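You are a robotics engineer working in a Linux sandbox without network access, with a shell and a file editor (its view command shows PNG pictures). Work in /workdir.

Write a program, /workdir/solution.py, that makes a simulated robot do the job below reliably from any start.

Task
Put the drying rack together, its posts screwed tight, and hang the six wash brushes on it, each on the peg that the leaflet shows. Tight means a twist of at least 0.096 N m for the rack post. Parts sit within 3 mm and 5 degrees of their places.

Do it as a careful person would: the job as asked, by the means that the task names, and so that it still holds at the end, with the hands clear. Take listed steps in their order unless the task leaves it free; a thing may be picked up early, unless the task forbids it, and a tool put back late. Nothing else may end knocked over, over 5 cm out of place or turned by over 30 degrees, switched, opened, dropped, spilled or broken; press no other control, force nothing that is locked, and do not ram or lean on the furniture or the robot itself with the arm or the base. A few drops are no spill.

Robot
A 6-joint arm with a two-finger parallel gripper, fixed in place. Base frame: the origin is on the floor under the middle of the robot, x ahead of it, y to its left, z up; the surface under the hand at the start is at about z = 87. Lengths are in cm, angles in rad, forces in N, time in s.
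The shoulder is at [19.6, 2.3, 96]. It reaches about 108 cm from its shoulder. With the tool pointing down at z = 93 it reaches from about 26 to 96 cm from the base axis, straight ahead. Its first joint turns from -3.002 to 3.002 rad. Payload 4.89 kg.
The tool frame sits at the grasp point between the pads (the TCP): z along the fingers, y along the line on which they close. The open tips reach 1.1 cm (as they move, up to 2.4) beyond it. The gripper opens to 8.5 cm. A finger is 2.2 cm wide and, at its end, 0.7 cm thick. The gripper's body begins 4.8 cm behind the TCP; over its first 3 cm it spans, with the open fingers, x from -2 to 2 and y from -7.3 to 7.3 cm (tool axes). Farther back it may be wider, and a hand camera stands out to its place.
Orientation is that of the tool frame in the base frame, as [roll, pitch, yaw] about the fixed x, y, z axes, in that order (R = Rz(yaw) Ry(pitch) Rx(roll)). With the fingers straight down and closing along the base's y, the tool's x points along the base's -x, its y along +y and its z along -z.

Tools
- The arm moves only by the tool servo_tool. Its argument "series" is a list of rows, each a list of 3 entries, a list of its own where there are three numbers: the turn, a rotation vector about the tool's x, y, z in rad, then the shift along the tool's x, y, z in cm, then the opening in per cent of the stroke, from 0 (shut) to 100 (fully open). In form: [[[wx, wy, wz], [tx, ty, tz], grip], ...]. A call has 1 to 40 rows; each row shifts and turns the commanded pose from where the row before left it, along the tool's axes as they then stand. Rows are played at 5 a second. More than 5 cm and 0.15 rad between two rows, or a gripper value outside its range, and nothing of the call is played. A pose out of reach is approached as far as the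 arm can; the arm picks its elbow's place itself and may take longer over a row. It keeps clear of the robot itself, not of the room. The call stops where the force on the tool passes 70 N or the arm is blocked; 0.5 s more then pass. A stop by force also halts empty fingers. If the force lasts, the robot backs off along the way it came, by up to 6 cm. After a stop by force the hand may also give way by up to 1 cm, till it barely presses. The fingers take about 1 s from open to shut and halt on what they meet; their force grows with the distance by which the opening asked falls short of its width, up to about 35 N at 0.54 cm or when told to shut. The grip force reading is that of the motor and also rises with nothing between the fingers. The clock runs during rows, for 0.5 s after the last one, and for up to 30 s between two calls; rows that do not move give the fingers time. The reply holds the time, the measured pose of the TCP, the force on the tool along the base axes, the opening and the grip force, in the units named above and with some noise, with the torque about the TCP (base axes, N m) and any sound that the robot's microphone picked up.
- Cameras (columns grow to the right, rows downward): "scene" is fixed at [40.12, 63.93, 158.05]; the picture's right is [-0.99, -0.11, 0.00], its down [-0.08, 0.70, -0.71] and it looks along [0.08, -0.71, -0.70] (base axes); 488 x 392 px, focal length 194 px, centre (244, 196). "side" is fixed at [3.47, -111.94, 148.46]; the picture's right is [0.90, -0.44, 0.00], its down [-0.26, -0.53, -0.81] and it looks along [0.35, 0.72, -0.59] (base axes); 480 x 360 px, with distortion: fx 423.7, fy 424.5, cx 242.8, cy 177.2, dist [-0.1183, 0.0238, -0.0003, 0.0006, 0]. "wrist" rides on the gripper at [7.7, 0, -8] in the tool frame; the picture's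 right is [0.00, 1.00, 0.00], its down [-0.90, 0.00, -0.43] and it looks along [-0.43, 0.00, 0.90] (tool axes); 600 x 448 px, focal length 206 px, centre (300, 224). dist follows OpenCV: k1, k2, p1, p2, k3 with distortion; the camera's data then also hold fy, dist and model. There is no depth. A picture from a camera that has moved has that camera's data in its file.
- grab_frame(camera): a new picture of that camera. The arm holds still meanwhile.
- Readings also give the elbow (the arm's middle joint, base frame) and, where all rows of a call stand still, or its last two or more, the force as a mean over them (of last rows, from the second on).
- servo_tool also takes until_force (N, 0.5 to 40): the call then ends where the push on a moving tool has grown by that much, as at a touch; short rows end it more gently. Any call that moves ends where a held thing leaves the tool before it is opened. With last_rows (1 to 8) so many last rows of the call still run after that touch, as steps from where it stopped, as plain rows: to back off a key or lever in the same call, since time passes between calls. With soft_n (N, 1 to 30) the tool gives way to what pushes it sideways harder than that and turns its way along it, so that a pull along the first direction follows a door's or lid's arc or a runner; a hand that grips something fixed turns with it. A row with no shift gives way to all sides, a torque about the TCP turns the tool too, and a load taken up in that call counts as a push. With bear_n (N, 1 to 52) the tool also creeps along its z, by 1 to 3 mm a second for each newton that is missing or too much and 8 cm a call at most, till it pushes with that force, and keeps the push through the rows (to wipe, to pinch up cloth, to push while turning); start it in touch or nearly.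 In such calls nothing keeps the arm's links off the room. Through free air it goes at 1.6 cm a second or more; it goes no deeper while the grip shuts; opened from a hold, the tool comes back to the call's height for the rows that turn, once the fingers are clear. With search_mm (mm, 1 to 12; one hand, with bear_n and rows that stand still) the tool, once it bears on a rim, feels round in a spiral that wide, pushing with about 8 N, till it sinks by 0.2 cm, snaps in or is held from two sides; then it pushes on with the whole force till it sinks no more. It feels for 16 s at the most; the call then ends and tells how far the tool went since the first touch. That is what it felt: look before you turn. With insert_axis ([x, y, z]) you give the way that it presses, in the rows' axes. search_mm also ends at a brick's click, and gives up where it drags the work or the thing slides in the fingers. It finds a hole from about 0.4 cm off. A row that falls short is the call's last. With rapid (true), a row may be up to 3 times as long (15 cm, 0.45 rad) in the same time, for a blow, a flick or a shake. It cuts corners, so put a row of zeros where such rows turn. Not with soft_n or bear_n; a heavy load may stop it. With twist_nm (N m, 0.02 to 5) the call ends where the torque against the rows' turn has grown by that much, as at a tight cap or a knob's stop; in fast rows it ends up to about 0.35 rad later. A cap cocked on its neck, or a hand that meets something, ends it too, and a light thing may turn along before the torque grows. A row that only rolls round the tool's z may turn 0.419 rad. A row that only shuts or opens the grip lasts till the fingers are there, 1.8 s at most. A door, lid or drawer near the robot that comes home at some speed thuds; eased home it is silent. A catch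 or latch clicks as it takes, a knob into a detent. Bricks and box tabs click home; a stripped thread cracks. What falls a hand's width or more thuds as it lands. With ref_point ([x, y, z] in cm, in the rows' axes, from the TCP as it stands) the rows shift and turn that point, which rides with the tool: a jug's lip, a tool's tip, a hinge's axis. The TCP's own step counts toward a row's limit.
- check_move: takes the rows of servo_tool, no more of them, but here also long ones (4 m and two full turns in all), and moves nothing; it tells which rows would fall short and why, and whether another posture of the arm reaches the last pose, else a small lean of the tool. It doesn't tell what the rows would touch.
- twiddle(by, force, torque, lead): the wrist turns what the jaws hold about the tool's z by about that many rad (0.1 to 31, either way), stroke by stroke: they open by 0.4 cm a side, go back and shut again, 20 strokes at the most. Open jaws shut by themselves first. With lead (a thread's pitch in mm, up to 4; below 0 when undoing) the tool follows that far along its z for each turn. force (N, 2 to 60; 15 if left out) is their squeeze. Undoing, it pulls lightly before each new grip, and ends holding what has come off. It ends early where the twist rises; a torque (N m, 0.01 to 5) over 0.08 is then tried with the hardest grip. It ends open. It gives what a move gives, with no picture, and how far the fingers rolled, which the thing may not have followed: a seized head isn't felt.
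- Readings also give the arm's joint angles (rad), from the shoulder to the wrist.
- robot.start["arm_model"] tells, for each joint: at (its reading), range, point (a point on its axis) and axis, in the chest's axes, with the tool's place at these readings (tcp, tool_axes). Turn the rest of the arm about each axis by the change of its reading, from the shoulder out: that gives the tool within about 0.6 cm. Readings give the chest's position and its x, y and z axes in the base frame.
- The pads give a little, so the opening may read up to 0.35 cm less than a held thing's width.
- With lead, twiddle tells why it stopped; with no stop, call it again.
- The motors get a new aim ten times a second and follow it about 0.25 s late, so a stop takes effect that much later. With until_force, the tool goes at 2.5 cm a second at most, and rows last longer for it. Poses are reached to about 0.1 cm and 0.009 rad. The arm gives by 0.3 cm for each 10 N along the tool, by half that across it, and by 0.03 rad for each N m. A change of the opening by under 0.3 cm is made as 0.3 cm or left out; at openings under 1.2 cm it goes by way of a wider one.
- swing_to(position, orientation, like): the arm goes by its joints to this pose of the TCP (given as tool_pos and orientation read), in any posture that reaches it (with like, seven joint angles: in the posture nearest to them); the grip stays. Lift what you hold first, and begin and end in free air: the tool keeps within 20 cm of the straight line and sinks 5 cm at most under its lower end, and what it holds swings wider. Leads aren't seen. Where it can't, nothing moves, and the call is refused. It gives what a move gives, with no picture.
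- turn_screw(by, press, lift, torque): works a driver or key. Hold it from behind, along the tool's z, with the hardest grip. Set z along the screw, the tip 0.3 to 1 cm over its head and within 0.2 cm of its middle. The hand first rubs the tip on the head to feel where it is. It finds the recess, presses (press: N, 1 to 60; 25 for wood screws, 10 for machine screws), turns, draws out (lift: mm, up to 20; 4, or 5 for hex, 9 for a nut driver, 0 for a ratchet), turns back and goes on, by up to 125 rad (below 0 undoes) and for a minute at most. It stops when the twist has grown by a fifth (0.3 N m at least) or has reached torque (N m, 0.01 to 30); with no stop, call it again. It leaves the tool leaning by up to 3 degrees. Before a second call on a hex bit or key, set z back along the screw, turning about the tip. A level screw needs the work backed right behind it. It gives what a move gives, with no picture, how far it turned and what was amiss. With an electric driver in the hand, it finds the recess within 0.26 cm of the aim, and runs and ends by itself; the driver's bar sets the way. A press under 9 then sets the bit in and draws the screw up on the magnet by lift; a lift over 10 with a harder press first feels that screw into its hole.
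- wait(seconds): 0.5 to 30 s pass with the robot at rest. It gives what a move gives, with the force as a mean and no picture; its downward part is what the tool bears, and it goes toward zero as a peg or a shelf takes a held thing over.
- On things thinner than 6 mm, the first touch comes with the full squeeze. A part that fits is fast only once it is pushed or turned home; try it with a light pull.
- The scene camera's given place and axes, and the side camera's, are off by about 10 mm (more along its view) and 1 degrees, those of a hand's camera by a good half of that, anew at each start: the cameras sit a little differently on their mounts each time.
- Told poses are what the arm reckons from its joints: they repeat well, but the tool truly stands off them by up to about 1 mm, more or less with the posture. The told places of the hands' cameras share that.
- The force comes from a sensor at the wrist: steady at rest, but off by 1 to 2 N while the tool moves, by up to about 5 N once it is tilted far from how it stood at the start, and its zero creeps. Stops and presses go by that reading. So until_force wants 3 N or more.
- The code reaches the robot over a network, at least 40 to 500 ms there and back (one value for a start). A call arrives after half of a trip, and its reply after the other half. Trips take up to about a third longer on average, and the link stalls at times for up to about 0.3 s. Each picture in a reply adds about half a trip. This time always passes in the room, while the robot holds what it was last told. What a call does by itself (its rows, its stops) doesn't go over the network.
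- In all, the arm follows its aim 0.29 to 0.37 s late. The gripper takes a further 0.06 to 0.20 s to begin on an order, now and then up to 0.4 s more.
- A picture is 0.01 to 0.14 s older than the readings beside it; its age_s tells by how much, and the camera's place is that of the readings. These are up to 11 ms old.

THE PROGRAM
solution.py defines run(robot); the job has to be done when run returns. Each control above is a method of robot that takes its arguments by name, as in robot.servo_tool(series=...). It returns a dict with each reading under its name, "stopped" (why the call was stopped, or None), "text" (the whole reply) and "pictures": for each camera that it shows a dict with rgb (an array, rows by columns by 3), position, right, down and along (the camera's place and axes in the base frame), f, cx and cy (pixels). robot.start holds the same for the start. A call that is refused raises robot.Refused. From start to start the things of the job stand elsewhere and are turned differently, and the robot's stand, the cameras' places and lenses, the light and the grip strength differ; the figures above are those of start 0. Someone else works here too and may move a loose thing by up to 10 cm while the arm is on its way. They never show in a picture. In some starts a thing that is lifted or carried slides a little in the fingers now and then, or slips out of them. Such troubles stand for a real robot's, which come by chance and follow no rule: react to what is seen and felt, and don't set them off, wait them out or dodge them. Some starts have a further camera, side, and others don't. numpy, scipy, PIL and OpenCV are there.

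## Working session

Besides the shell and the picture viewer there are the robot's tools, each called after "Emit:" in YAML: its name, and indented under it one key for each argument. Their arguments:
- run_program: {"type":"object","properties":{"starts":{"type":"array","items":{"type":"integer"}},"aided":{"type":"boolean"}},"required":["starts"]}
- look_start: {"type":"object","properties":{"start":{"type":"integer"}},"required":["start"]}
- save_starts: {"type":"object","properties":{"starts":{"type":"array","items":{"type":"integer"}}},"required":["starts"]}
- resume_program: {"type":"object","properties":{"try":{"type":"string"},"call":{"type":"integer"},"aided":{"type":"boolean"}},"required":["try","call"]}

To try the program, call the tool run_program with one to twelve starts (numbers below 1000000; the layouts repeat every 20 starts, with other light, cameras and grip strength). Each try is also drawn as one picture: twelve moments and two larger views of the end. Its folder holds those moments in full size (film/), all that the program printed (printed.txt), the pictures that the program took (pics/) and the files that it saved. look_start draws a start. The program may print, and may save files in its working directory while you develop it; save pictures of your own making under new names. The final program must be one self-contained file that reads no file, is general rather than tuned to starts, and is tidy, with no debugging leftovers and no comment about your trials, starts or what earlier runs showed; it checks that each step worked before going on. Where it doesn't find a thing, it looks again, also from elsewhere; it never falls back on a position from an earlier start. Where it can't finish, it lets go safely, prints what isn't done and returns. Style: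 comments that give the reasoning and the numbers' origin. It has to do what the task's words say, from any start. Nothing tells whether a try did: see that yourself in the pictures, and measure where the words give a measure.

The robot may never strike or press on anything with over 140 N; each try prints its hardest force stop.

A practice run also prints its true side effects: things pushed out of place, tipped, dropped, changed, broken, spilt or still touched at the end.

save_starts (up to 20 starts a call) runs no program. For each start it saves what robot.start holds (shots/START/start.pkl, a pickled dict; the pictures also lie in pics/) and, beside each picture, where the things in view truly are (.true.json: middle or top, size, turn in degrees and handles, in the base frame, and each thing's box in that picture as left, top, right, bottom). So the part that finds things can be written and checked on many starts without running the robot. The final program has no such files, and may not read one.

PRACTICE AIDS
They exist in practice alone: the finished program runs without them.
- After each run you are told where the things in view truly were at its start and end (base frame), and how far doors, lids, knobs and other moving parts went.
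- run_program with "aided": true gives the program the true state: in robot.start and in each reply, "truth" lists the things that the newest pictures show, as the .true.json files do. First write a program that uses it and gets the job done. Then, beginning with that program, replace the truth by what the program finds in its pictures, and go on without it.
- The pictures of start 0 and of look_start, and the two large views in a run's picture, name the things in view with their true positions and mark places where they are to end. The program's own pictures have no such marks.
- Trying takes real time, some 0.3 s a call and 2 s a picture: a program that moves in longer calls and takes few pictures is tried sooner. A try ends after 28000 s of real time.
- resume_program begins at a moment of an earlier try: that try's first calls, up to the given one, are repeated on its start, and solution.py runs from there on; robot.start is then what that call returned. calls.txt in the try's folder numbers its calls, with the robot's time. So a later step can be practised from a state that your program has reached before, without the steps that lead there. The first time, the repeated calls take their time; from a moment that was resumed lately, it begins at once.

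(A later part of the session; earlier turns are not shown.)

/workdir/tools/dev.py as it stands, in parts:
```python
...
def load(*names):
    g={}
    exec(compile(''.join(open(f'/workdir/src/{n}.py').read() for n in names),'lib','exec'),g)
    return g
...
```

```bash
cd /workdir && cat src/c_vision.py && cat build.sh dev.sh tools/tidy.sh
```

```text
# ---------------------------------------------------------------------------------------------
# Seeing: the parts' edges are fitted to pictures of the wrist camera.
# ---------------------------------------------------------------------------------------------
def tone(rgb):
    """Brightness, redness and blueness as logarithms, so that light and cast only add to them."""
    logs = np.log(np.maximum(rgb, 0) + 8.0)
    return np.stack([logs.mean(-1), logs[..., 0] - logs[..., 1], logs[..., 2] - logs[..., 1]], -1)


def sharpened(rgb):
    """The picture with the lens's blur taken out, so that its edges score alike in any camera.

    Smoothed by s pixels, an edge that is blurred by b slopes as 1 / hypot(b, s). So two
    smoothings of the strongest edges tell b, and a Wiener filter undoes it.
    """
    fine, coarse = (gaussian_gradient_magnitude(rgb.mean(2), s) for s in (0.8, 2.0))
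    ridge = (coarse == maximum_filter(coarse, (1, 5))) | (coarse == maximum_filter(coarse, (5, 1)))
    strong = ridge & (coarse >= np.percentile(coarse[ridge], 90))
    ratio = max(np.median(fine[strong] / (coarse[strong] + 1e-6)) ** 2, 1.1)
    blur_squared = np.clip((2.0 ** 2 - ratio * 0.8 ** 2) / (ratio - 1), 0, 1.2)
    waves = (2 * np.pi * np.fft.fftfreq(15)) ** 2
    passed = np.exp(-0.5 * blur_squared * (waves[:, None] + waves))
    kernel = np.fft.fftshift(np.fft.ifft2(1.015 * passed / (passed ** 2 + 0.015)).real)
    return np.clip(cv2.filter2D(rgb, -1, kernel, borderType=cv2.BORDER_REPLICATE), 0, 255)


class View:
    """One picture of the wrist camera, with where the hand was and how wide it stood."""

    def __init__(self, picture, hand, width, lens):
        rgb = np.asarray(picture["rgb"])
        self.f = float(picture["f"])
        self.centre = np.array([picture["cx"], picture["cy"]], float) - 0.5  # pixel middles
        if picture.get("dist") is not None:
            fy = picture.get("fy", self.f)
            given = np.array([[self.f, 0, self.centre[0]], [0, fy, self.centre[1]], [0, 0, 1]])
            square = np.array([[self.f, 0, self.centre[0]], [0, self.f, self.centre[1]], [0, 0, 1]])
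            rgb = cv2.undistort(rgb, given, np.asarray(picture["dist"], float), None, square)
        self.rgb = sharpened(rgb.astype(np.float32))
        self.hand, self.width = hand, width
        self.lens, self.screens, self._masks = lens, [], {}
        tones = tone(self.rgb[::4, ::4]).reshape(-1, 3)
        # Light wood is about 1.2 times as red, and 0.7 times as blue, as it is green.
        wooden = (tones[:, 0] > np.log(70)) & (np.abs(tones[:, 1:] - (0.25, -0.38)) < (0.17, 0.2)).all(1)
        self.wood = np.median(tones[wooden] if wooden.mean() > 0.02 else tones, axis=0)

    @property
    def camera(self):
        return self.hand @ self.lens.mount

    def pixels(self, points):
        q = apply(inv(self.camera), points)
        return self.f * q[..., :2] / np.maximum(q[..., 2:], 0.3) + self.centre

    def sample(self, uv, image=None):
        uv = np.clip(uv, -1e4, 1e4).astype(np.float32)
        return cv2.remap(self.rgb if image is None else image, uv[..., 0], uv[..., 1],
                         cv2.INTER_LINEAR, borderMode=cv2.BORDER_CONSTANT)

    def free(self):
        """Where the picture shows the room and not the gripper or its own border."""
        key = (self.lens.mount.tobytes(), self.lens.doubt_px)
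        if key not in self._masks:
            mask = np.zeros(self.rgb.shape[:2], np.uint8)
            for corners in gripper_blocks(self.width):
                uv = np.clip(self.pixels(apply(self.hand, corners)), -4000, 4000)
                cv2.fillConvexPoly(mask, cv2.convexHull(np.round(uv).astype(np.int32)), 1)
            grow = 2 * self.lens.doubt_px + 1
            mask = cv2.dilate(mask, np.ones((grow, grow), np.uint8))
            mask[:3] = mask[-3:] = mask[:, :3] = mask[:, -3:] = 1
            self._masks.clear()
            self._masks[key] = 1 - mask
        return self._masks[key]

    def behind(self, blocks):
        """The same view, in which these boxes hide what lies behind them."""
        view = copy.copy(self)
        view.screens = blocks
        return view

    def shows(self, points):
        shown = (apply(inv(self.camera), points)[..., 2] > 1.0) & (self.colours(points, self.free()) > 0)
        if self.screens:
            into = inv(np.array([middle for middle, _ in self.screens]))
            # A point right beside a box's outline would be drawn onto that outline.
            half = np.array([half for _, half in self.screens])[:, None] + 0.12
            eye = (into @ self.camera[:, 3])[:, None, :3]
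            ray = (points - self.camera[:3, 3]) @ into[:, :3, :3].transpose(0, 2, 1) + 1e-9
            cuts = np.array([(-half - eye) / ray, (half - eye) / ray])
            enter, leave = cuts.min(0).max(-1), cuts.max(0).min(-1)
            shown &= ~((enter < leave) & (enter < 1) & (leave > 0)).any(0)
        return shown

    def colours(self, points, image=None):
        uv = self.pixels(points)
        return self.sample(uv, image) if uv.ndim == 3 else self.sample(uv[None], image)[0]


class Lens:
    """The wrist camera's place on the hand: as told at first, then as calibrated."""

    def __init__(self, mount):
        self.told = self.mount = mount
        self.doubt_px = 22  # 1 cm at the fingers' distance, until the camera is calibrated


def told_camera(picture):
    axes = np.array([picture["right"], picture["down"], picture["along"]], float).T
    return pose(picture["position"], Rotation.from_matrix(axes).as_matrix())


def box(xs, ys, zs):
    return np.array(list(itertools.product(xs, ys, zs)), float)


def tip_reach(width):
    """How far the finger tips stand beyond the TCP: they swing on 5.7 cm links."""
    return -3.25 + np.sqrt(5.65 ** 2 - min(max(width / 2 - 0.6, -0.6), 3.7) ** 2)


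def gripper_blocks(width):
    """Convex blocks, in the tool's axes, that cover what the camera sees of the gripper."""
    half, tip = width / 2, tip_reach(width)
    blocks = [np.vstack([box((-1.9, 1.9), (-1.7, 1.7), (-5.2,)), box((-2.0, 2.6), (-3.2, 3.2), (-6.3,)),
                         box((-2.0, 3.7), (-3.7, 3.7), (-9.0,))])]
    for side in (1, -1):
        flip = np.array([1, side, 1])
        pad = box((-1.1, 1.1), (half, half + 0.75), (tip - 3.8, tip))
        back = np.vstack([box((-0.8, 0.8), (half + 0.5, half + 1.25), (tip - 0.8,)),
                          box((-1.3, 1.3), (half + 0.3, half + 2.2), (tip - 3.8,))])
        knuckle = box((-1.5, 1.5), (half + 0.1, half + 3.0), (tip - 5.2, tip - 3.7))
        links = np.vstack([box((-1.9, 1.9), (half + 0.1, half + 3.0), (tip - 4.9,)),
                           box((-1.9, 1.9), (0.6, 7.0), (-8.5,))])
        blocks += [block * flip for block in (pad, back, knuckle, links)]
    return blocks


class Edges:
    """Points along a part's edges, in its own axes.

    Each has its place, the edge's direction, and the outward normals of the two faces that meet
    there. The second normal is as long as its face is wide. A point with a radius lies on the
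    axis of a round piece and stands for that piece's outline, whichever way it is seen.
    """

    def __init__(self, *tables):
        self.table = np.vstack(tables)
        self.place, self.way, self.top, self.side = (self.table[:, i:i + 3] for i in (0, 3, 6, 9))
        self.radius = self.table[:, 12]

    def where(self, keep):
        return Edges(self.table[keep])


def outline(corners, z, up=1, side=0.0, closed=True, pitch=0.2):
    """Edge points of a counter-clockwise outline on a face at height z that looks up or down."""
    corners = np.asarray(corners, float)
    if closed:
        corners = np.vstack([corners, corners[:1]])
    run = np.r_[0, np.cumsum(norm(np.diff(corners, axis=0), axis=1))]
    count = max(int(round(run[-1] / pitch)), 1)
    at = (np.arange(count) + 0.5) * run[-1] / count
    piece = np.searchsorted(run, at) - 1
    way = unit(corners[piece + 1] - corners[piece])
    table = np.zeros((count, 13))
    table[:, :2] = corners[piece] + way * (at - run[piece])[:, None]
    table[:, 2], table[:, 3:5], table[:, 8] = z, way, up
    table[:, 9], table[:, 10] = way[:, 1] * side, -way[:, 0] * side
    return table


def prism(corners, low, high, **options):
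    return np.vstack([outline(corners, high, 1, high - low, **options),
                      outline(corners, low, -1, high - low, **options)])


def rod(start, end, radius, end_radius=None, pitch=0.2):
    start, end = np.asarray(start, float), np.asarray(end, float)
    count = max(int(round(norm(end - start) / pitch)), 1)
    at = (np.arange(count) + 0.5) / count
    table = np.zeros((count, 13))
    table[:, :3] = start + at[:, None] * (end - start)
    table[:, 3:6] = unit(end - start)
    table[:, 12] = radius + at * ((radius if end_radius is None else end_radius) - radius)
    other = table.copy()
    other[:, 12] *= -1
    return np.vstack([table, other])


def moved(T, table):
    out = table.copy()
    out[:, :3] = apply(T, table[:, :3])
    for i in (3, 6, 9):
        out[:, i:i + 3] = table[:, i:i + 3] @ T[:3, :3].T
    return out


def arc(x, y, radius, start=0.0, end=2 * np.pi, count=24):
    angles = np.linspace(start, end, count + 1)
    return np.c_[x + radius * np.cos(angles), y + radius * np.sin(angles)]


def circle(x, y, radius):
    return arc(x, y, radius)[:-1]


def oblong(length, width, radius=0.0, x=0.0, y=0.0):
    return np.vstack([arc(x + i * (length / 2 - radius), y + j * (width / 2 - radius), radius,
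                          k * np.pi / 2, (k + 1) * np.pi / 2, 6 if radius else 0)
                      for k, (i, j) in enumerate(((1, 1), (-1, 1), (-1, -1), (1, -1)))])


PROFILE_STEP = 0.5  # pixels between samples across an edge


class Trace:
    """A part's visible edges as one view would show them, and the contrast found across them."""

    def __init__(self, edges, T, view, reach):
        eye = apply(inv(T), view.camera[:3, 3])
        sight = eye - edges.place
        distance = norm(sight, axis=1)
        across = np.cross(edges.way, unit(sight))
        slant = norm(across, axis=1)
        ratio = np.clip(edges.radius / np.maximum(distance * slant, 1e-6), -1, 1)
        toward = np.cross(unit(across), edges.way)
        points = edges.place + edges.radius[:, None] * (
            unit(across) * np.sqrt(1 - ratio ** 2)[:, None] + toward * ratio[:, None])
        top_seen = (sight * edges.top).sum(1) > 0.1 * distance
        side_px = view.f * (sight * edges.side).sum(1) / distance ** 2
        # Two edges under 2 px apart blur into one, which lies on neither of them.
        crease = np.where(top_seen, (side_px < 0.4) | (side_px > 2.0), side_px > 2.0)
        seen = np.where(edges.radius != 0, slant > 0.25, crease & (slant > 0.1))
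        self.seen = seen & view.shows(apply(T, points))
        self.count = int(self.seen.sum())
        if not self.count:
            return
        points, way = points[self.seen], edges.way[self.seen]
        self.uv = view.pixels(apply(T, points))
        along = unit(view.pixels(apply(T, points + 0.01 * way)) - self.uv)
        self.normal = np.c_[along[:, 1], -along[:, 0]]

        # Pixels across the edge for each step of the part.
        to_camera = inv(view.camera) @ T
        q = apply(to_camera, points)
        slope = view.f / q[:, 2:] * np.c_[self.normal, -(self.normal * q[:, :2]).sum(1) / q[:, 2]]
        slope = slope @ to_camera[:3, :3]
        self.by_part = np.c_[slope, np.cross(points, slope)]

        self.half = int(np.ceil(reach / PROFILE_STEP)) + 2
        offsets = np.arange(-self.half, self.half + 1) * PROFILE_STEP
        line = self.uv[:, None] + offsets[None, :, None] * self.normal[:, None]
        colour = sum(view.sample(line + k * along[:, None]) for k in (-1, 0, 1)) / 3
        change = gaussian_filter1d(colour, 1.2, axis=1, order=1, mode="nearest") / PROFILE_STEP
        # Shadows change brightness alone, so a change of hue counts for more.
        grey = change.mean(2, keepdims=True)
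        self.slope = norm(grey + 2.0 * (change - grey), axis=2) / np.sqrt(3)
        light = gaussian_filter1d(colour.mean(2), 5.0, axis=1, mode="nearest")
        contrast = self.slope / (light + 25.0)
        usable = view.sample(line, view.free()) > 0
        self.strength = usable * contrast ** 2 / (contrast ** 2 + 0.03 ** 2)
        self.peak = np.zeros_like(usable)
        self.peak[:, 1:-1] = ((self.slope[:, 1:-1] >= self.slope[:, :-2])
                              & (self.slope[:, 1:-1] > self.slope[:, 2:]))

    def nearest(self, spread):
        """For each point the offset in pixels of the likeliest edge, and that edge's strength."""
        offsets = np.arange(-self.half, self.half + 1) * PROFILE_STEP
        merit = self.peak * self.strength * np.sqrt(self.slope) * np.exp(-0.5 * (offsets / spread) ** 2)
        best = np.clip(merit.argmax(1), 1, len(offsets) - 2)
        rows = np.arange(self.count)
        before, at, after = (self.slope[rows, best + k] for k in (-1, 0, 1))
        fine = np.clip(0.5 * (before - after) / np.minimum(before - 2 * at + after, -1e-6), -1, 1)
        return offsets[best] + fine * PROFILE_STEP, self.strength[rows, best] * self.peak[rows, best]

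    def merit(self, steps, blur):
        """How much edge the points would lie on after each of these steps of the part."""
        ridge = maximum_filter1d(self.peak * self.strength, 1 + 2 * int(blur / PROFILE_STEP / 2), axis=1)
        ridge = gaussian_filter1d(ridge, max(blur / PROFILE_STEP / 2, 1.0), axis=1)
        index = np.rint(steps @ self.by_part.T / PROFILE_STEP).astype(int) + self.half
        return ridge[np.arange(self.count), np.clip(index, 0, 2 * self.half)].sum(1)


def traces(pairs, T, reach):
    found = (Trace(edges, T, view, reach) for edges, view in pairs)
    return [trace for trace in found if trace.count]


def weights(offset, strength, spread):
    return strength / (1 + (offset / (0.5 * spread)) ** 2) ** 2


class Fit:
    """A part's pose, the share of its edges that is found there, and how many points were in view and found."""

    def __init__(self, T, support=0.0, count=0, hits=0.0):
        self.T, self.support, self.count, self.hits = T, support, count, hits
        self.sureness = np.zeros((6, 6))  # the inverse covariance of a step from T
        self.likeness = 1.0  # how well the colour agrees

    @property
    def score(self):
        return self.support * min(self.count / 60, 1)

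    @property
    def good(self):
        """A thing is still there if its edges are: they score 0.5 to 0.9, and grain, shadows or
        other things under 0.45."""
        return self.score > 0.47

    @property
    def merit(self):
        """In a search the colour counts as well."""
        return self.score * min(self.likeness / 0.55, 1)


def fit(pairs, T, doubt):
    """Fit a part to pairs of edges and a view. `doubt` is how far off T may be, in each of its six freedoms."""
    doubt = np.asarray(doubt, float)
    start, random = T, np.random.default_rng(0)
    # A random search, narrowing round its best tries, gets past the neighbouring edges that
    # would trap a descent.
    for scale in (1.0, 0.3):
        probe = traces(pairs, T, 1.0)
        if not probe:
            return Fit(start)
        swing = np.percentile(np.concatenate([norm(t.by_part * doubt, axis=1) for t in probe]), 80) * scale
        if swing < 0.5:
            break
        found, steps = traces(pairs, T, min(2 * swing + 2, 60)), np.zeros((1, 6))
        for width in (1.0, 0.4, 0.2, 0.1):
            tries = np.repeat(steps, 1200 // len(steps), axis=0)
            steps = np.vstack([steps, tries + random.uniform(-1, 1, tries.shape) * doubt * scale * width])
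            steps = np.clip(steps, -1.2 * doubt * scale, 1.2 * doubt * scale)
            merit = sum(t.merit(steps, 0.25 * swing * width) for t in found)
            steps = steps[np.argsort(1.5 * ((steps / np.maximum(doubt, 1e-6)) ** 2).sum(1) - merit)[:40]]
        T = T @ nudge(steps[0])
    for spread in (1.5, 1.0, 1.0, 0.7, 0.7):
        stiff = np.diag(1 / np.maximum(doubt, 1e-5) ** 2)
        normal, right = stiff.copy(), -stiff @ step_between(start, T)
        for trace in traces(pairs, T, 3.0):
            offset, strength = trace.nearest(spread)
            w = weights(offset, strength, spread) / 0.5 ** 2
            normal += trace.by_part.T @ (trace.by_part * w[:, None])
            right += trace.by_part.T @ (w * offset)
        T = T @ nudge(np.linalg.solve(normal, right))
    found = rate(pairs, T)
    found.sureness = normal - stiff
    return found


def rate(pairs, T):
    """A long part that has moved along itself still matches its long edges. So the share of all
    edges that are found is averaged with that of the edges across the worst direction."""
    found = traces(pairs, T, 3.0)
    if not found:
        return Fit(T)
    offset, strength = (np.concatenate(column) for column in zip(*(trace.nearest(0.7) for trace in found)))
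    hit = strength * np.exp(-0.5 * (offset / 0.6) ** 2)
    across, few = unit(np.vstack([trace.by_part[:, :3] for trace in found])), 4 * np.eye(3)
    worst = eigh(across.T * hit @ across + few * hit.mean(), across.T @ across + few)[0][0]
    return Fit(T, (hit.mean() + worst) / 2, len(hit), hit.sum())


def calibrate(lens, T, sightings, height_doubt=10.0):
    """Find the camera's true place on the hand from sightings, pairs of a view and a fit, of a
    thing that lies level near T. With the right mount they all tell of the same pose.

    Returns that pose and the number of sightings that agree with it.
    """
    # The arm's own errors, 0.04 cm and 0.002 rad, bound what one view can tell.
    floor = np.diag(np.repeat([0.04, 0.002], 3) ** 2)
    roots = [np.linalg.cholesky(inv(inv(found.sureness + 1e-3 * np.eye(6)) + floor)).T for _, found in sightings]
    seen = [(view.hand, inv(view.camera) @ found.T, root) for (view, found), root in zip(sightings, roots)]

    def placed(p):
        return shift(*p[6:9]) @ T @ spin(Z, p[9])

    def misfit(p):
        mount = lens.mount @ nudge(p[:6])
        # The told place is good to about 0.8 cm and 0.012 rad.
        told = np.r_[step_between(lens.told, mount) / np.repeat([0.8, 0.012], 3), p[8] / height_doubt]
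        return np.concatenate([told] + [root @ step_between(sighted, inv(hand @ mount) @ placed(p))
                                        for hand, sighted, root in seen])

    p = least_squares(misfit, np.zeros(10), x_scale="jac").x
    p = least_squares(misfit, p, x_scale="jac", loss="cauchy", f_scale=2.0).x
    agreeing = int((norm(misfit(p)[7:].reshape(-1, 6), axis=1) < 6).sum())
    lens.mount = lens.mount @ nudge(p[:6])
    return placed(p), agreeing
#!/bin/bash
cd /workdir; (for n in "$@"; do cat src/$n.py; done) > solution.py; python3 -c "import ast;ast.parse(open('solution.py').read())"
#!/bin/bash
cd /workdir; ./build.sh a_geom b_arm c_vision c_search d_parts e_room f_bench g_job x_dev "$@"
#!/bin/bash
cd /workdir && ./build.sh a_geom b_arm c_vision c_search d_parts e_room f_bench g_job && awk 'length>120{print FILENAME": "FNR}' solution.py; python3 - <<'P'
import ast,re,collections
s=open('/workdir/solution.py').read()
t=ast.parse(s)
words=collections.Counter(re.findall(r'[A-Za-z_]\w*',s))
names=set()
for n in ast.walk(t):
    if isinstance(n,(ast.FunctionDef,ast.ClassDef)): names.add(n.name)
    if isinstance(n,ast.Name) and isinstance(n.ctx,ast.Store): names.add(n.id)
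    if isinstance(n,ast.Attribute) and isinstance(n.ctx,ast.Store): names.add(n.attr)
    if isinstance(n,ast.alias): names.add(n.asname or n.name)
print('once:',[n for n in names if words[n]<2],'odd:',[l for l in s.splitlines() if re.search(r'truth|open\(|pickle|TODO|debug|start \d|layout',l)],len(s.splitlines()))
P
md5sum solution.py
```

```bash
cd /workdir && python3 - <<'EOF'
import glob,json,cv2,numpy as np
fs=sorted(glob.glob('runs/082_start483/pics/*_wrist.png'))
print(len(fs))
ims=[]
for f in fs[:20]:
    j=json.load(open(f[:-4]+'.json'))
    im=cv2.resize(cv2.imread(f),(360,269))
    cv2.putText(im,f.split('/')[-1][:3],(5,20),0,0.7,(0,255,255),2)
    ims.append(im)
for f in fs:
    j=json.load(open(f[:-4]+'.json'))
    print(f[-13:-10],np.round(j['position'],1),np.round(j['along'],2))
cv2.imwrite('my/m483.png',np.vstack([np.hstack(ims[i:i+4]) for i in range(0,20,4)]))
EOF
cat runs/082_start483/pics/004_wrist.json
```

```text
62
000 [ -7.1 -47.4 125.8] [ 0.43 -0.   -0.9 ]
004 [  8.9 -39.9 122.8] [ 0.05 -0.71 -0.7 ]
007 [ 27.7 -33.5 122.8] [ 0.39 -0.6  -0.7 ]
010 [ 41.2 -18.9 122.8] [ 0.62 -0.34 -0.7 ]
013 [ 25.6 -34.8 122.9] [ 0.35 -0.62 -0.7 ]
016 [ 45.8   0.2 122.8] [ 0.71  0.01 -0.7 ]
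018 [ 40.7  19.4 122.7] [ 0.63  0.35 -0.7 ]
021 [ 41.   19.3 122.9] [ 0.62  0.35 -0.7 ]
024 [ 27.3  33.7 122.9] [ 0.38  0.6  -0.7 ]
027 [ 46.1   0.2 122.9] [ 0.71  0.01 -0.7 ]
031 [ 21.7  33.6 123. ] [ 0.04  0.71 -0.71]
035 [ 20.2  39.1 118.1] [ 0.25  0.68 -0.7 ]
038 [  0.3  39.7 122.8] [-0.1   0.71 -0.7 ]
041 [ 36.2  26.1 122.9] [ 0.54  0.46 -0.7 ]
045 [  6.   38.7 122.9] [-0.42  0.57 -0.7 ]
049 [ 14.2  45.4 122.8] [-0.42  0.57 -0.7 ]
051 [  4.9  39.2 123. ] [-0.48  0.51 -0.71]
054 [ -0.7  39.5 122.9] [-0.11  0.7  -0.7 ]
056 [ -0.8  39.4 122.9] [-0.12  0.7  -0.7 ]
059 [ 19.1  37.8 122.8] [ 0.23  0.67 -0.7 ]
062 [ 10.1  37.4 122.8] [ 0.23  0.67 -0.7 ]
065 [ 10.1  37.4 122.8] [ 0.23  0.67 -0.7 ]
067 [ 12.2  39.6 122.9] [ 0.11  0.7  -0.7 ]
070 [  3.8  38.5 122.9] [-0.04  0.71 -0.7 ]
072 [ 30.4  31.7 122.9] [ 0.44  0.57 -0.7 ]
076 [ 18.9  35.  122.9] [ 0.44  0.57 -0.7 ]
079 [ 42.6  16.  122.8] [ 0.66  0.29 -0.7 ]
081 [ 45.8  -3.5 122.8] [ 0.71 -0.06 -0.7 ]
084 [ 39.3 -22.2 122.6] [ 0.59 -0.4  -0.7 ]
086 [ 25.6 -34.9 122.8] [ 0.36 -0.62 -0.7 ]
088 [ 25.6 -34.8 122.9] [ 0.35 -0.62 -0.7 ]
091 [ 40.  -21.  122.7] [ 0.6  -0.38 -0.7 ]
093 [ 25.7 -34.8 122.8] [ 0.35 -0.62 -0.7 ]
096 [ 45.9  -2.3 122.7] [ 0.71 -0.04 -0.7 ]
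098 [ 42.2  17.2 122.8] [ 0.64  0.3  -0.7 ]
101 [ 29.4  32.4 122.8] [ 0.42  0.58 -0.7 ]
103 [ 29.4  32.4 122.8] [ 0.42  0.58 -0.7 ]
105 [ 11.   39.8 122.9] [ 0.09  0.7  -0.7 ]
108 [ 42.1  17.2 122.9] [ 0.64  0.3  -0.7 ]
111 [ 15.   37.3 122.8] [-0.26  0.66 -0.7 ]
114 [ 13.4  38.2 122.8] [-0.55  0.46 -0.7 ]
116 [ 10.3  39.  122.8] [-0.7   0.14 -0.7 ]
119 [  0.7  39.7 122.8] [-0.09  0.71 -0.7 ]
121 [  0.2  39.5 122.8] [-0.11  0.7  -0.7 ]
123 [ 20.4  37.2 123. ] [ 0.26  0.66 -0.7 ]
127 [ 12.3  37.2 122.9] [ 0.26  0.66 -0.7 ]
129 [ 12.4  37.2 122.9] [ 0.26  0.66 -0.7 ]
131 [ 14.4  39.  123. ] [ 0.15  0.69 -0.7 ]
133 [  4.1  38.5 122.9] [-0.03  0.71 -0.7 ]
136 [ 32.2  30.3 122.7] [ 0.47  0.54 -0.7 ]
139 [ 19.4  34.8 122.8] [ 0.47  0.54 -0.7 ]
141 [ 43.5  14.  123. ] [ 0.67  0.25 -0.7 ]
144 [ 45.6  -5.7 122.9] [ 0.71 -0.1  -0.7 ]
146 [ 38.  -24.1 122.9] [ 0.57 -0.43 -0.7 ]
148 [ 25.6 -34.9 122.9] [ 0.36 -0.62 -0.7 ]
150 [ 25.6 -34.9 122.9] [ 0.35 -0.62 -0.7 ]
153 [ 25.6 -34.9 122.9] [ 0.35 -0.62 -0.7 ]
155 [ 39.9 -21.  122.9] [ 0.6  -0.38 -0.7 ]
157 [ 25.6 -34.8 122.8] [ 0.35 -0.62 -0.7 ]
159 [ 45.8  -2.1 122.9] [ 0.71 -0.04 -0.7 ]
162 [ 41.9  17.3 123. ] [ 0.65  0.31 -0.7 ]
164 [ 29.2  32.5 122.9] [ 0.42  0.58 -0.7 ]
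{"position": [8.86, -39.86, 122.85], "right": [0.997, 0.0773, -0.0016], "down": [0.0552, -0.6969, 0.715], "along": [0.0542, -0.713, -0.6991], "f": 206.4, "cx": 300.0, "cy": 224.0, "age_s": 0.016}
```

View /workdir/my/m483.png

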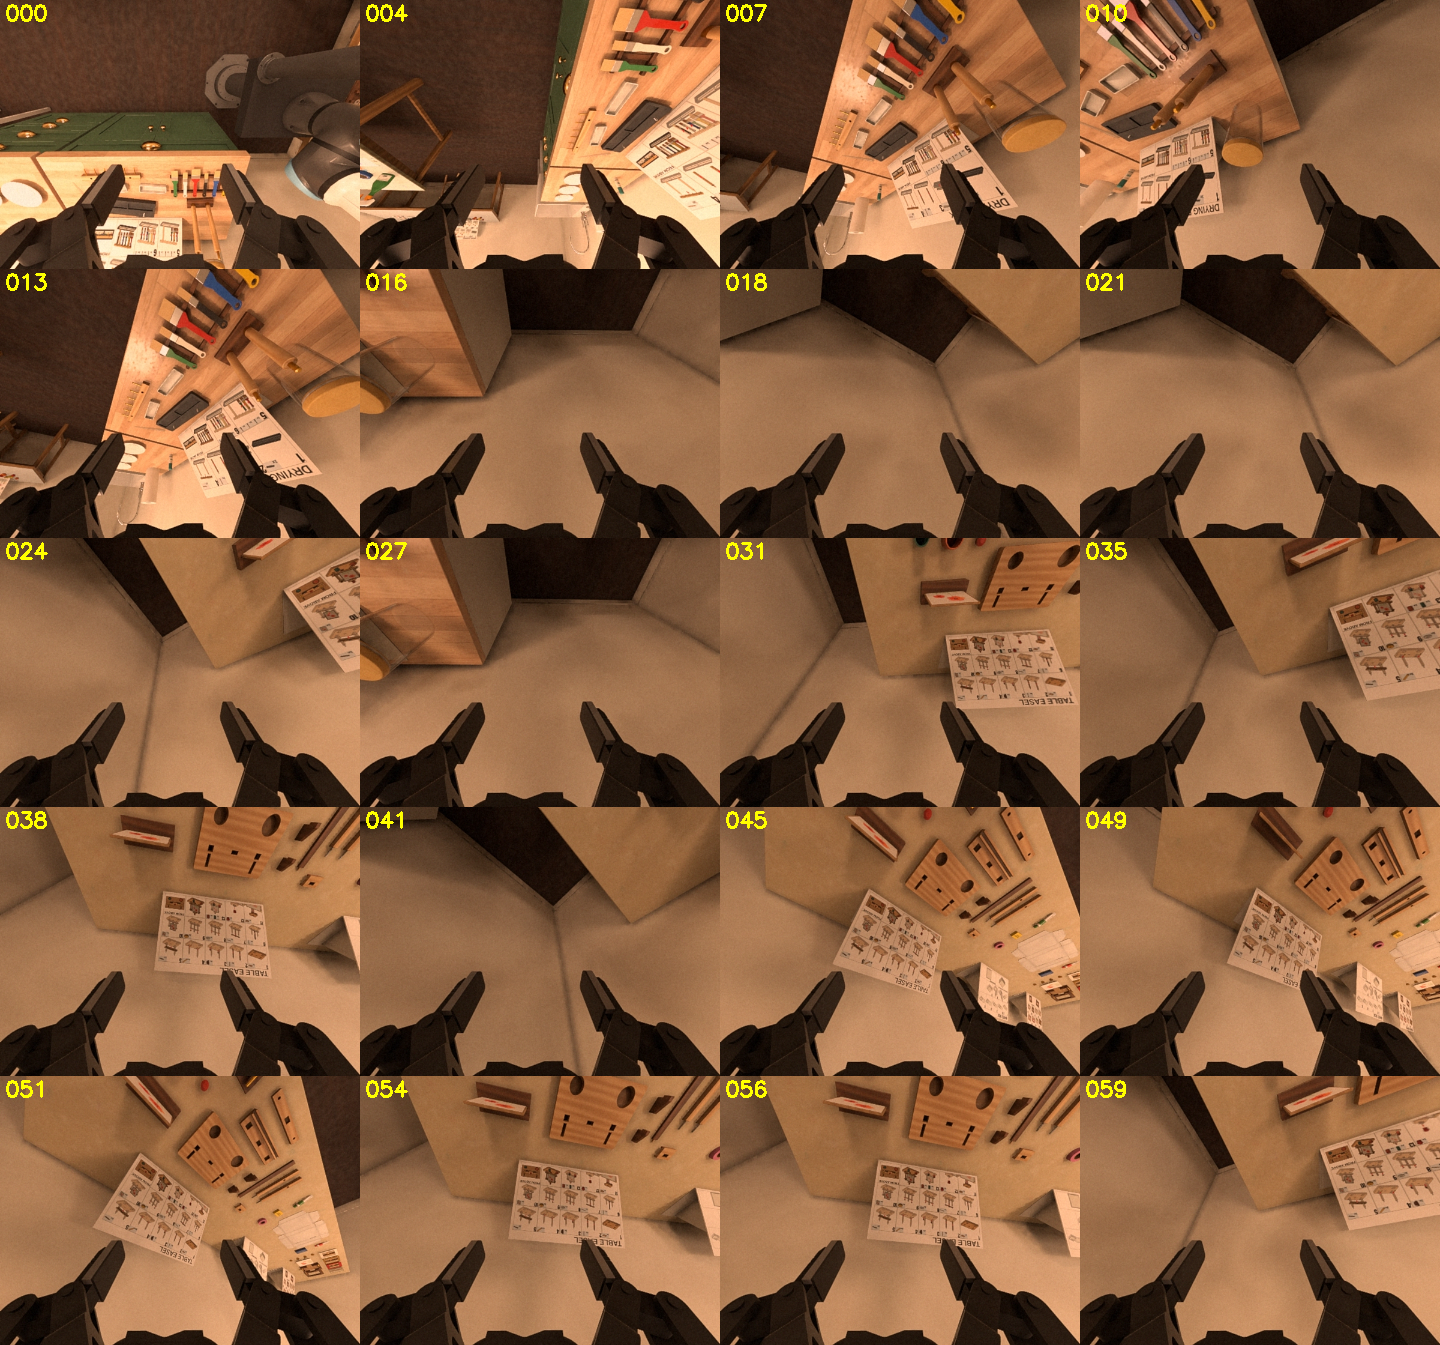

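```bash
cd /workdir && cat src/a_geom.py src/b_arm.py; ls tools | head -150; ls shots | wc -l
```

```text
"""Build the drying rack and hang its six brushes, by the wrist camera and by touch.

The steps are the leaflet's: the dishes into the base, the posts screwed tight, the rail onto the
posts, and the brushes onto its pegs. Each part is known by its edges and its colour, and is found
by fitting these to pictures; the first pictures, of the base, also tell where the camera truly
sits on the hand. Before a part goes in, one picture shows it in the fingers together with its
seat; another shows afterwards that it is there. A step that fails, as when a part slips or has
been moved, is begun again from what is then seen.
"""
import copy
import itertools

import cv2
import numpy as np
from scipy.linalg import eigh
from scipy.ndimage import gaussian_filter1d, gaussian_gradient_magnitude, maximum_filter, maximum_filter1d
from scipy.optimize import least_squares
from scipy.spatial.transform import Rotation

# ---------------------------------------------------------------------------------------------
# Poses: 4 x 4 matrices, cm and rad.
# ---------------------------------------------------------------------------------------------
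X, Y, Z = np.eye(3)
inv = np.linalg.inv
norm = np.linalg.norm


def pose(place=(0, 0, 0), turn=None):
    T = np.eye(4)
    T[:3, 3] = place
    if turn is not None:
        T[:3, :3] = turn
    return T


def shift(x=0.0, y=0.0, z=0.0):
    return pose((x, y, z))


def spin(axis, angle):
    return pose(turn=Rotation.from_rotvec(np.multiply(axis, angle)).as_matrix())


def nudge(step):
    """The small move given as three shifts and a rotation vector."""
    return pose(step[:3], Rotation.from_rotvec(step[3:]).as_matrix())


def step_between(A, B):
    """The step, in A's axes, for which A @ nudge(step) is B."""
    D = inv(A) @ B
    return np.r_[D[:3, 3], Rotation.from_matrix(D[:3, :3]).as_rotvec()]


def apply(T, points):
    return np.asarray(points, float) @ T[:3, :3].T + T[:3, 3]


def unit(v):
    return v / np.maximum(norm(v, axis=-1, keepdims=True), 1e-9)


def wrap(angle):
    return (angle + np.pi) % (2 * np.pi) - np.pi


def heading(T):
    return np.arctan2(T[1, 0], T[0, 0])


def level(x, y, z, yaw):
    return shift(x, y, z) @ spin(Z, yaw)


def bearing(v):
    return np.arctan2(v[1], v[0])


def apart(A, B):
    return norm(A[:3, 3] - B[:3, 3])


def lean(T):
    """The angle between a pose's z and the vertical."""
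    return np.arccos(np.clip(T[2, 2], -1, 1))


def block(low, high, T=np.eye(4)):
    """A box between two corners in T's axes, as its middle's pose and its half sizes."""
    low, high = np.array(low, float), np.array(high, float)
    return T @ pose((low + high) / 2), (high - low) / 2


# Fingers straight down, with the camera on the side of the x axis.
DOWN = spin(X, np.pi)


# ---------------------------------------------------------------------------------------------
# The arm: kinematics, and moves given as poses in the base frame.
# ---------------------------------------------------------------------------------------------
class Trouble(Exception):
    """A step did not go as it should; the message says what was seen or felt."""


class Missing(Trouble):
    """A thing was looked for all over the desk, and not found."""


class Chain:
    """The six joints, in the posture that the arm starts in: elbow up, wrist not flipped."""

    def __init__(self, start):
        model = start["arm_model"]
        point = np.array(model["point"], float) + start["chest position"]
        axis = np.array(model["axis"], float)
        across = axis[1]

        def in_plane(v):
            return norm(v - across * (v @ across))

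        wrist = point[5] + axis[5] * ((point[6] - point[5]) @ axis[5])
        self.foot = point[0]
        self.upper, self.fore = in_plane(point[3] - point[1]), in_plane(point[4] - point[3])
        self.elbow_side = (point[3] - point[0]) @ across
        self.wrist_side = (wrist - point[0]) @ across
        self.wrist_link = in_plane(wrist - point[4])
        self.hand = norm(np.array(model["tcp"]) + start["chest position"] - wrist)
        self.low, self.high = np.array(model["range"], float)[[0, 1, 3, 4, 5, 6]].T

    def joints(self, T):
        """The joint angles for a pose of the TCP, or None where the arm is too short."""
        z = T[:3, 2]
        wrist = T[:3, 3] - self.hand * z - self.foot
        radius = np.hypot(wrist[0], wrist[1])
        if radius < self.wrist_side + 1:
            return None
        q1 = np.arctan2(wrist[1], wrist[0]) - np.arcsin(self.wrist_side / radius)
        out, across = self._plane(q1)
        q5 = np.arccos(np.clip(-z @ across, -1, 1))
        link = unit(np.cross(z, across))
        ahead, up = (wrist - self.wrist_link * link) @ out, (wrist - self.wrist_link * link)[2]
        bend = (ahead ** 2 + up ** 2 - self.upper ** 2 - self.fore ** 2) / (2 * self.upper * self.fore)
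        if abs(bend) > 1:
            return None
        q3 = np.arccos(bend)
        q2 = np.arctan2(ahead, up) - np.arctan2(self.fore * np.sin(q3), self.upper + self.fore * bend)
        q4 = q2 + q3 - np.arctan2(-link[2], link @ out)
        q6 = np.arctan2(np.cross(-link, T[:3, 0]) @ z, -link @ T[:3, 0])
        return np.array([q1, q2, q3, q4, q5, q6])

    def spare(self, q):
        """How far the joint nearest to its limit is from it."""
        return -1.0 if q is None else min((q - self.low).min(), (self.high - q).min())

    def radius(self, z):
        """How far from the foot the tool gets pointing down at height z, with the elbow bent by 0.4 rad."""
        stretch = np.cos(0.4 / 2) * (self.upper + self.fore)
        return np.hypot(np.sqrt(stretch ** 2 - (z + self.hand - self.foot[2]) ** 2) + self.wrist_link, self.wrist_side)

    def turn(self, q):
        """The tool's axes at these joint angles."""
        out, across = self._plane(q[0])
        pitch = q[1] + q[2] - q[3]
        link = np.cos(pitch) * out - np.sin(pitch) * Z
        z = np.sin(q[4]) * np.cross(across, link) - np.cos(q[4]) * across
        x = -np.cos(q[5]) * link - np.sin(q[5]) * np.cross(z, link)
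        return np.c_[x, np.cross(z, x), z]

    def spheres(self, T, q):
        """Rows of x, y, z and radius that cover the forearm and the wrist."""
        out, across = self._plane(q[0])
        wrist = T[:3, 3] - self.hand * T[:3, 2]
        middle = wrist - self.wrist_link * unit(np.cross(T[:3, 2], across))
        fore_end = middle - (self.wrist_side - self.elbow_side) * across
        elbow = self.foot + self.upper * (np.sin(q[1]) * out + np.cos(q[1]) * Z) + self.elbow_side * across
        lid = fore_end - 1.5 * across  # by check_move, the wrist's first joint stands out this far
        links = ((wrist, middle, 3), (middle, lid, 4), (lid, elbow, 9))
        centres = np.vstack([np.linspace(a, b, count) for a, b, count in links])
        return np.c_[centres, np.full(len(centres), 5.8)]

    @staticmethod
    def _plane(q1):
        return np.array([np.cos(q1), np.sin(q1), 0]), np.array([-np.sin(q1), np.cos(q1), 0])


STROKE = 8.5  # cm between the open fingers


class Arm:
    """Keeps the readings and the commanded pose, from which the rows of each call go on."""

    def __init__(self, robot):
        self.robot = robot
        self.chain = Chain(robot.start)
        self.read(robot.start)
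        self.aim = self.T.copy()
        self.opening = min(100 * self.width / STROKE, 100.0)

    def read(self, reply):
        self.reply = reply
        self.T = pose(reply["tool_pos"], Rotation.from_euler("xyz", reply["orientation"]).as_matrix())
        self.force = np.array(reply["contact_force"], float)
        self.width = float(reply["grip_width"])
        self.stopped = reply.get("stopped") or ""
        self.emptied = "left the tool" in self.stopped
        return reply

    def adopt(self, reply):
        """Take the readings of a call that moved the commanded pose by itself."""
        self.read(reply)
        self.aim = self.T.copy()
        return reply

    def play(self, poses, settle=1, **options):
        """Go through these poses, one a row. True unless the call was stopped."""
        rows = []
        for T in list(poses) + [poses[-1] if len(poses) else self.aim] * settle:
            step = step_between(self.aim, T)
            rows.append([step[3:].tolist(), step[:3].tolist(), self.opening])
            self.aim = T
        for first in range(0, len(rows), 40):
            self.read(self.robot.servo_tool(series=rows[first:first + 40], **options))
            if self.stopped:
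                self.aim = self.T.copy()
                if self.emptied:
                    raise Trouble("it slipped out of the fingers")
                return False
        return True

    def way(self, start, goal, stride=3.0, swing=0.12):
        """Poses along the straight line, turning the way round that the last joint allows."""
        a, b = self.chain.joints(start), self.chain.joints(goal)
        step = step_between(start, goal)
        if a is None or b is None or (norm(step[3:]) < 0.3 and abs(b[5] - a[5]) < np.pi):
            def turn(s):
                return (start @ nudge(step * s))[:3, :3]
        else:
            def turn(s):
                return self.chain.turn(a + (b - a) * s)
        fine = Rotation.from_matrix([turn(s) for s in np.linspace(0, 1, 13)])
        angle = 12 * (fine[:-1].inv() * fine[1:]).magnitude().max()
        count = int(np.ceil(max(apart(start, goal) / stride, angle / swing, 1)))
        return [pose(start[:3, 3] + (goal[:3, 3] - start[:3, 3]) * s, turn(s))
                for s in np.arange(1, count) / count] + [goal]

    def route(self, goals, **pace):
        poses = [self.aim]
        for goal in goals:
            poses += self.way(poses[-1], goal, **pace)
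        return poses[1:]

    def go(self, *goals, **pace):
        """A move through free air. If it meets something, the hand goes a little way back."""
        poses = [self.aim] + self.route(goals, **pace)
        if not self.play(poses[1:]) or apart(self.T, goals[-1]) > 0.6:
            why = self.stopped or "it fell %.1f cm short" % apart(self.T, goals[-1])
            self.aim = self.T.copy()
            if norm(self.force) > 20 or "force" in why:
                off = [norm(step_between(self.T, T) * (1, 1, 1, 20, 20, 20)) for T in poses]  # the hand is 20 cm long
                came = poses[:1 + int(np.argmin(off))]
                self.play(self.route(came[-2:][::-1], stride=1.0))
            raise Trouble("the arm did not get through: %s" % why.split(";")[0])
        # The arm stands within half a step (0.05 cm, 0.0045 rad) of its aim. Any more is sag or
        # drift, which the next move is to make good.
        gap, turn = self.T[:3, 3] - self.aim[:3, 3], step_between(self.aim, self.T)[3:]
        self.aim = pose(gap - np.clip(gap, -0.06, 0.06)) @ self.aim @ spin(turn - np.clip(turn, -0.006, 0.006), 1)

    def feel(self, goal, force, stride=0.3):
        """A slow move that ends at a touch. True if it touched."""
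        return not self.play(self.route([goal], stride=stride, swing=0.03), until_force=force)

    def fingers(self, width):
        self.opening = float(np.clip(100 * width / STROKE, 0, 100))
        self.play([], settle=2)
        return self.width
ba0.py
ba1.py
c.py
cal.pkl
crop.py
data.py
dev.py
dry.py
drysum.sh
e1.py
e2.py
e3.py
e4.py
e5.py
e70.py
e71.py
e72.py
ed.py
layouts.py
log.py
mkresume.py
model.py
montage0.py
ortho.py
replay.py
sheet.py
t1.py
t10.py
t100.py
t101.py
t102.py
t103.py
t104.py
t105.py
t106.py
t107.py
t108.py
t109.py
t11.py
t110.py
t111.py
t112.py
t113.py
t114.py
t115.py
t116.py
t117.py
t118.py
t119.py
t12.py
t120.py
t121.py
t122.py
t123.py
t124.py
t125.py
t126.py
t127.py
t128.py
t129.py
t13.py
t13.txt
t130.py
t131.py
t132.py
t14.py
t15.py
t16.py
t17.py
t18.py
t19.py
t2.py
t20.py
t21.py
t22.py
t23.py
t24.py
t25.py
t26.py
t3.py
t30.py
t31.py
t32.py
t33.py
t34.py
t35.py
t36.py
t37.py
t38.py
t39.py
t4.py
t40.py
t41.py
t42.py
t43.py
t44.py
t45.py
t46.py
t47.py
t48.py
t49.py
t5.py
t50.py
t51.py
t52.py
t53.py
t54.py
t55.py
t56.py
t57.py
t58.py
t59.py
t6.py
t60.py
t61.py
t62.py
t63.py
t64.py
t65.py
t66.py
t67.py
t68.py
t69.py
t7.py
t70.py
t71.py
t72.py
t73.py
t74.py
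t75.py
t76.py
t77.py
t78.py
t79.py
t8.py
t80.py
t81.py
t82.py
t83.py
t84.py
t85.py
t86.py
t87.py
t88.py
t89.py
t9.py
t90.py
t91.py
t92.py
t93.py
66
```

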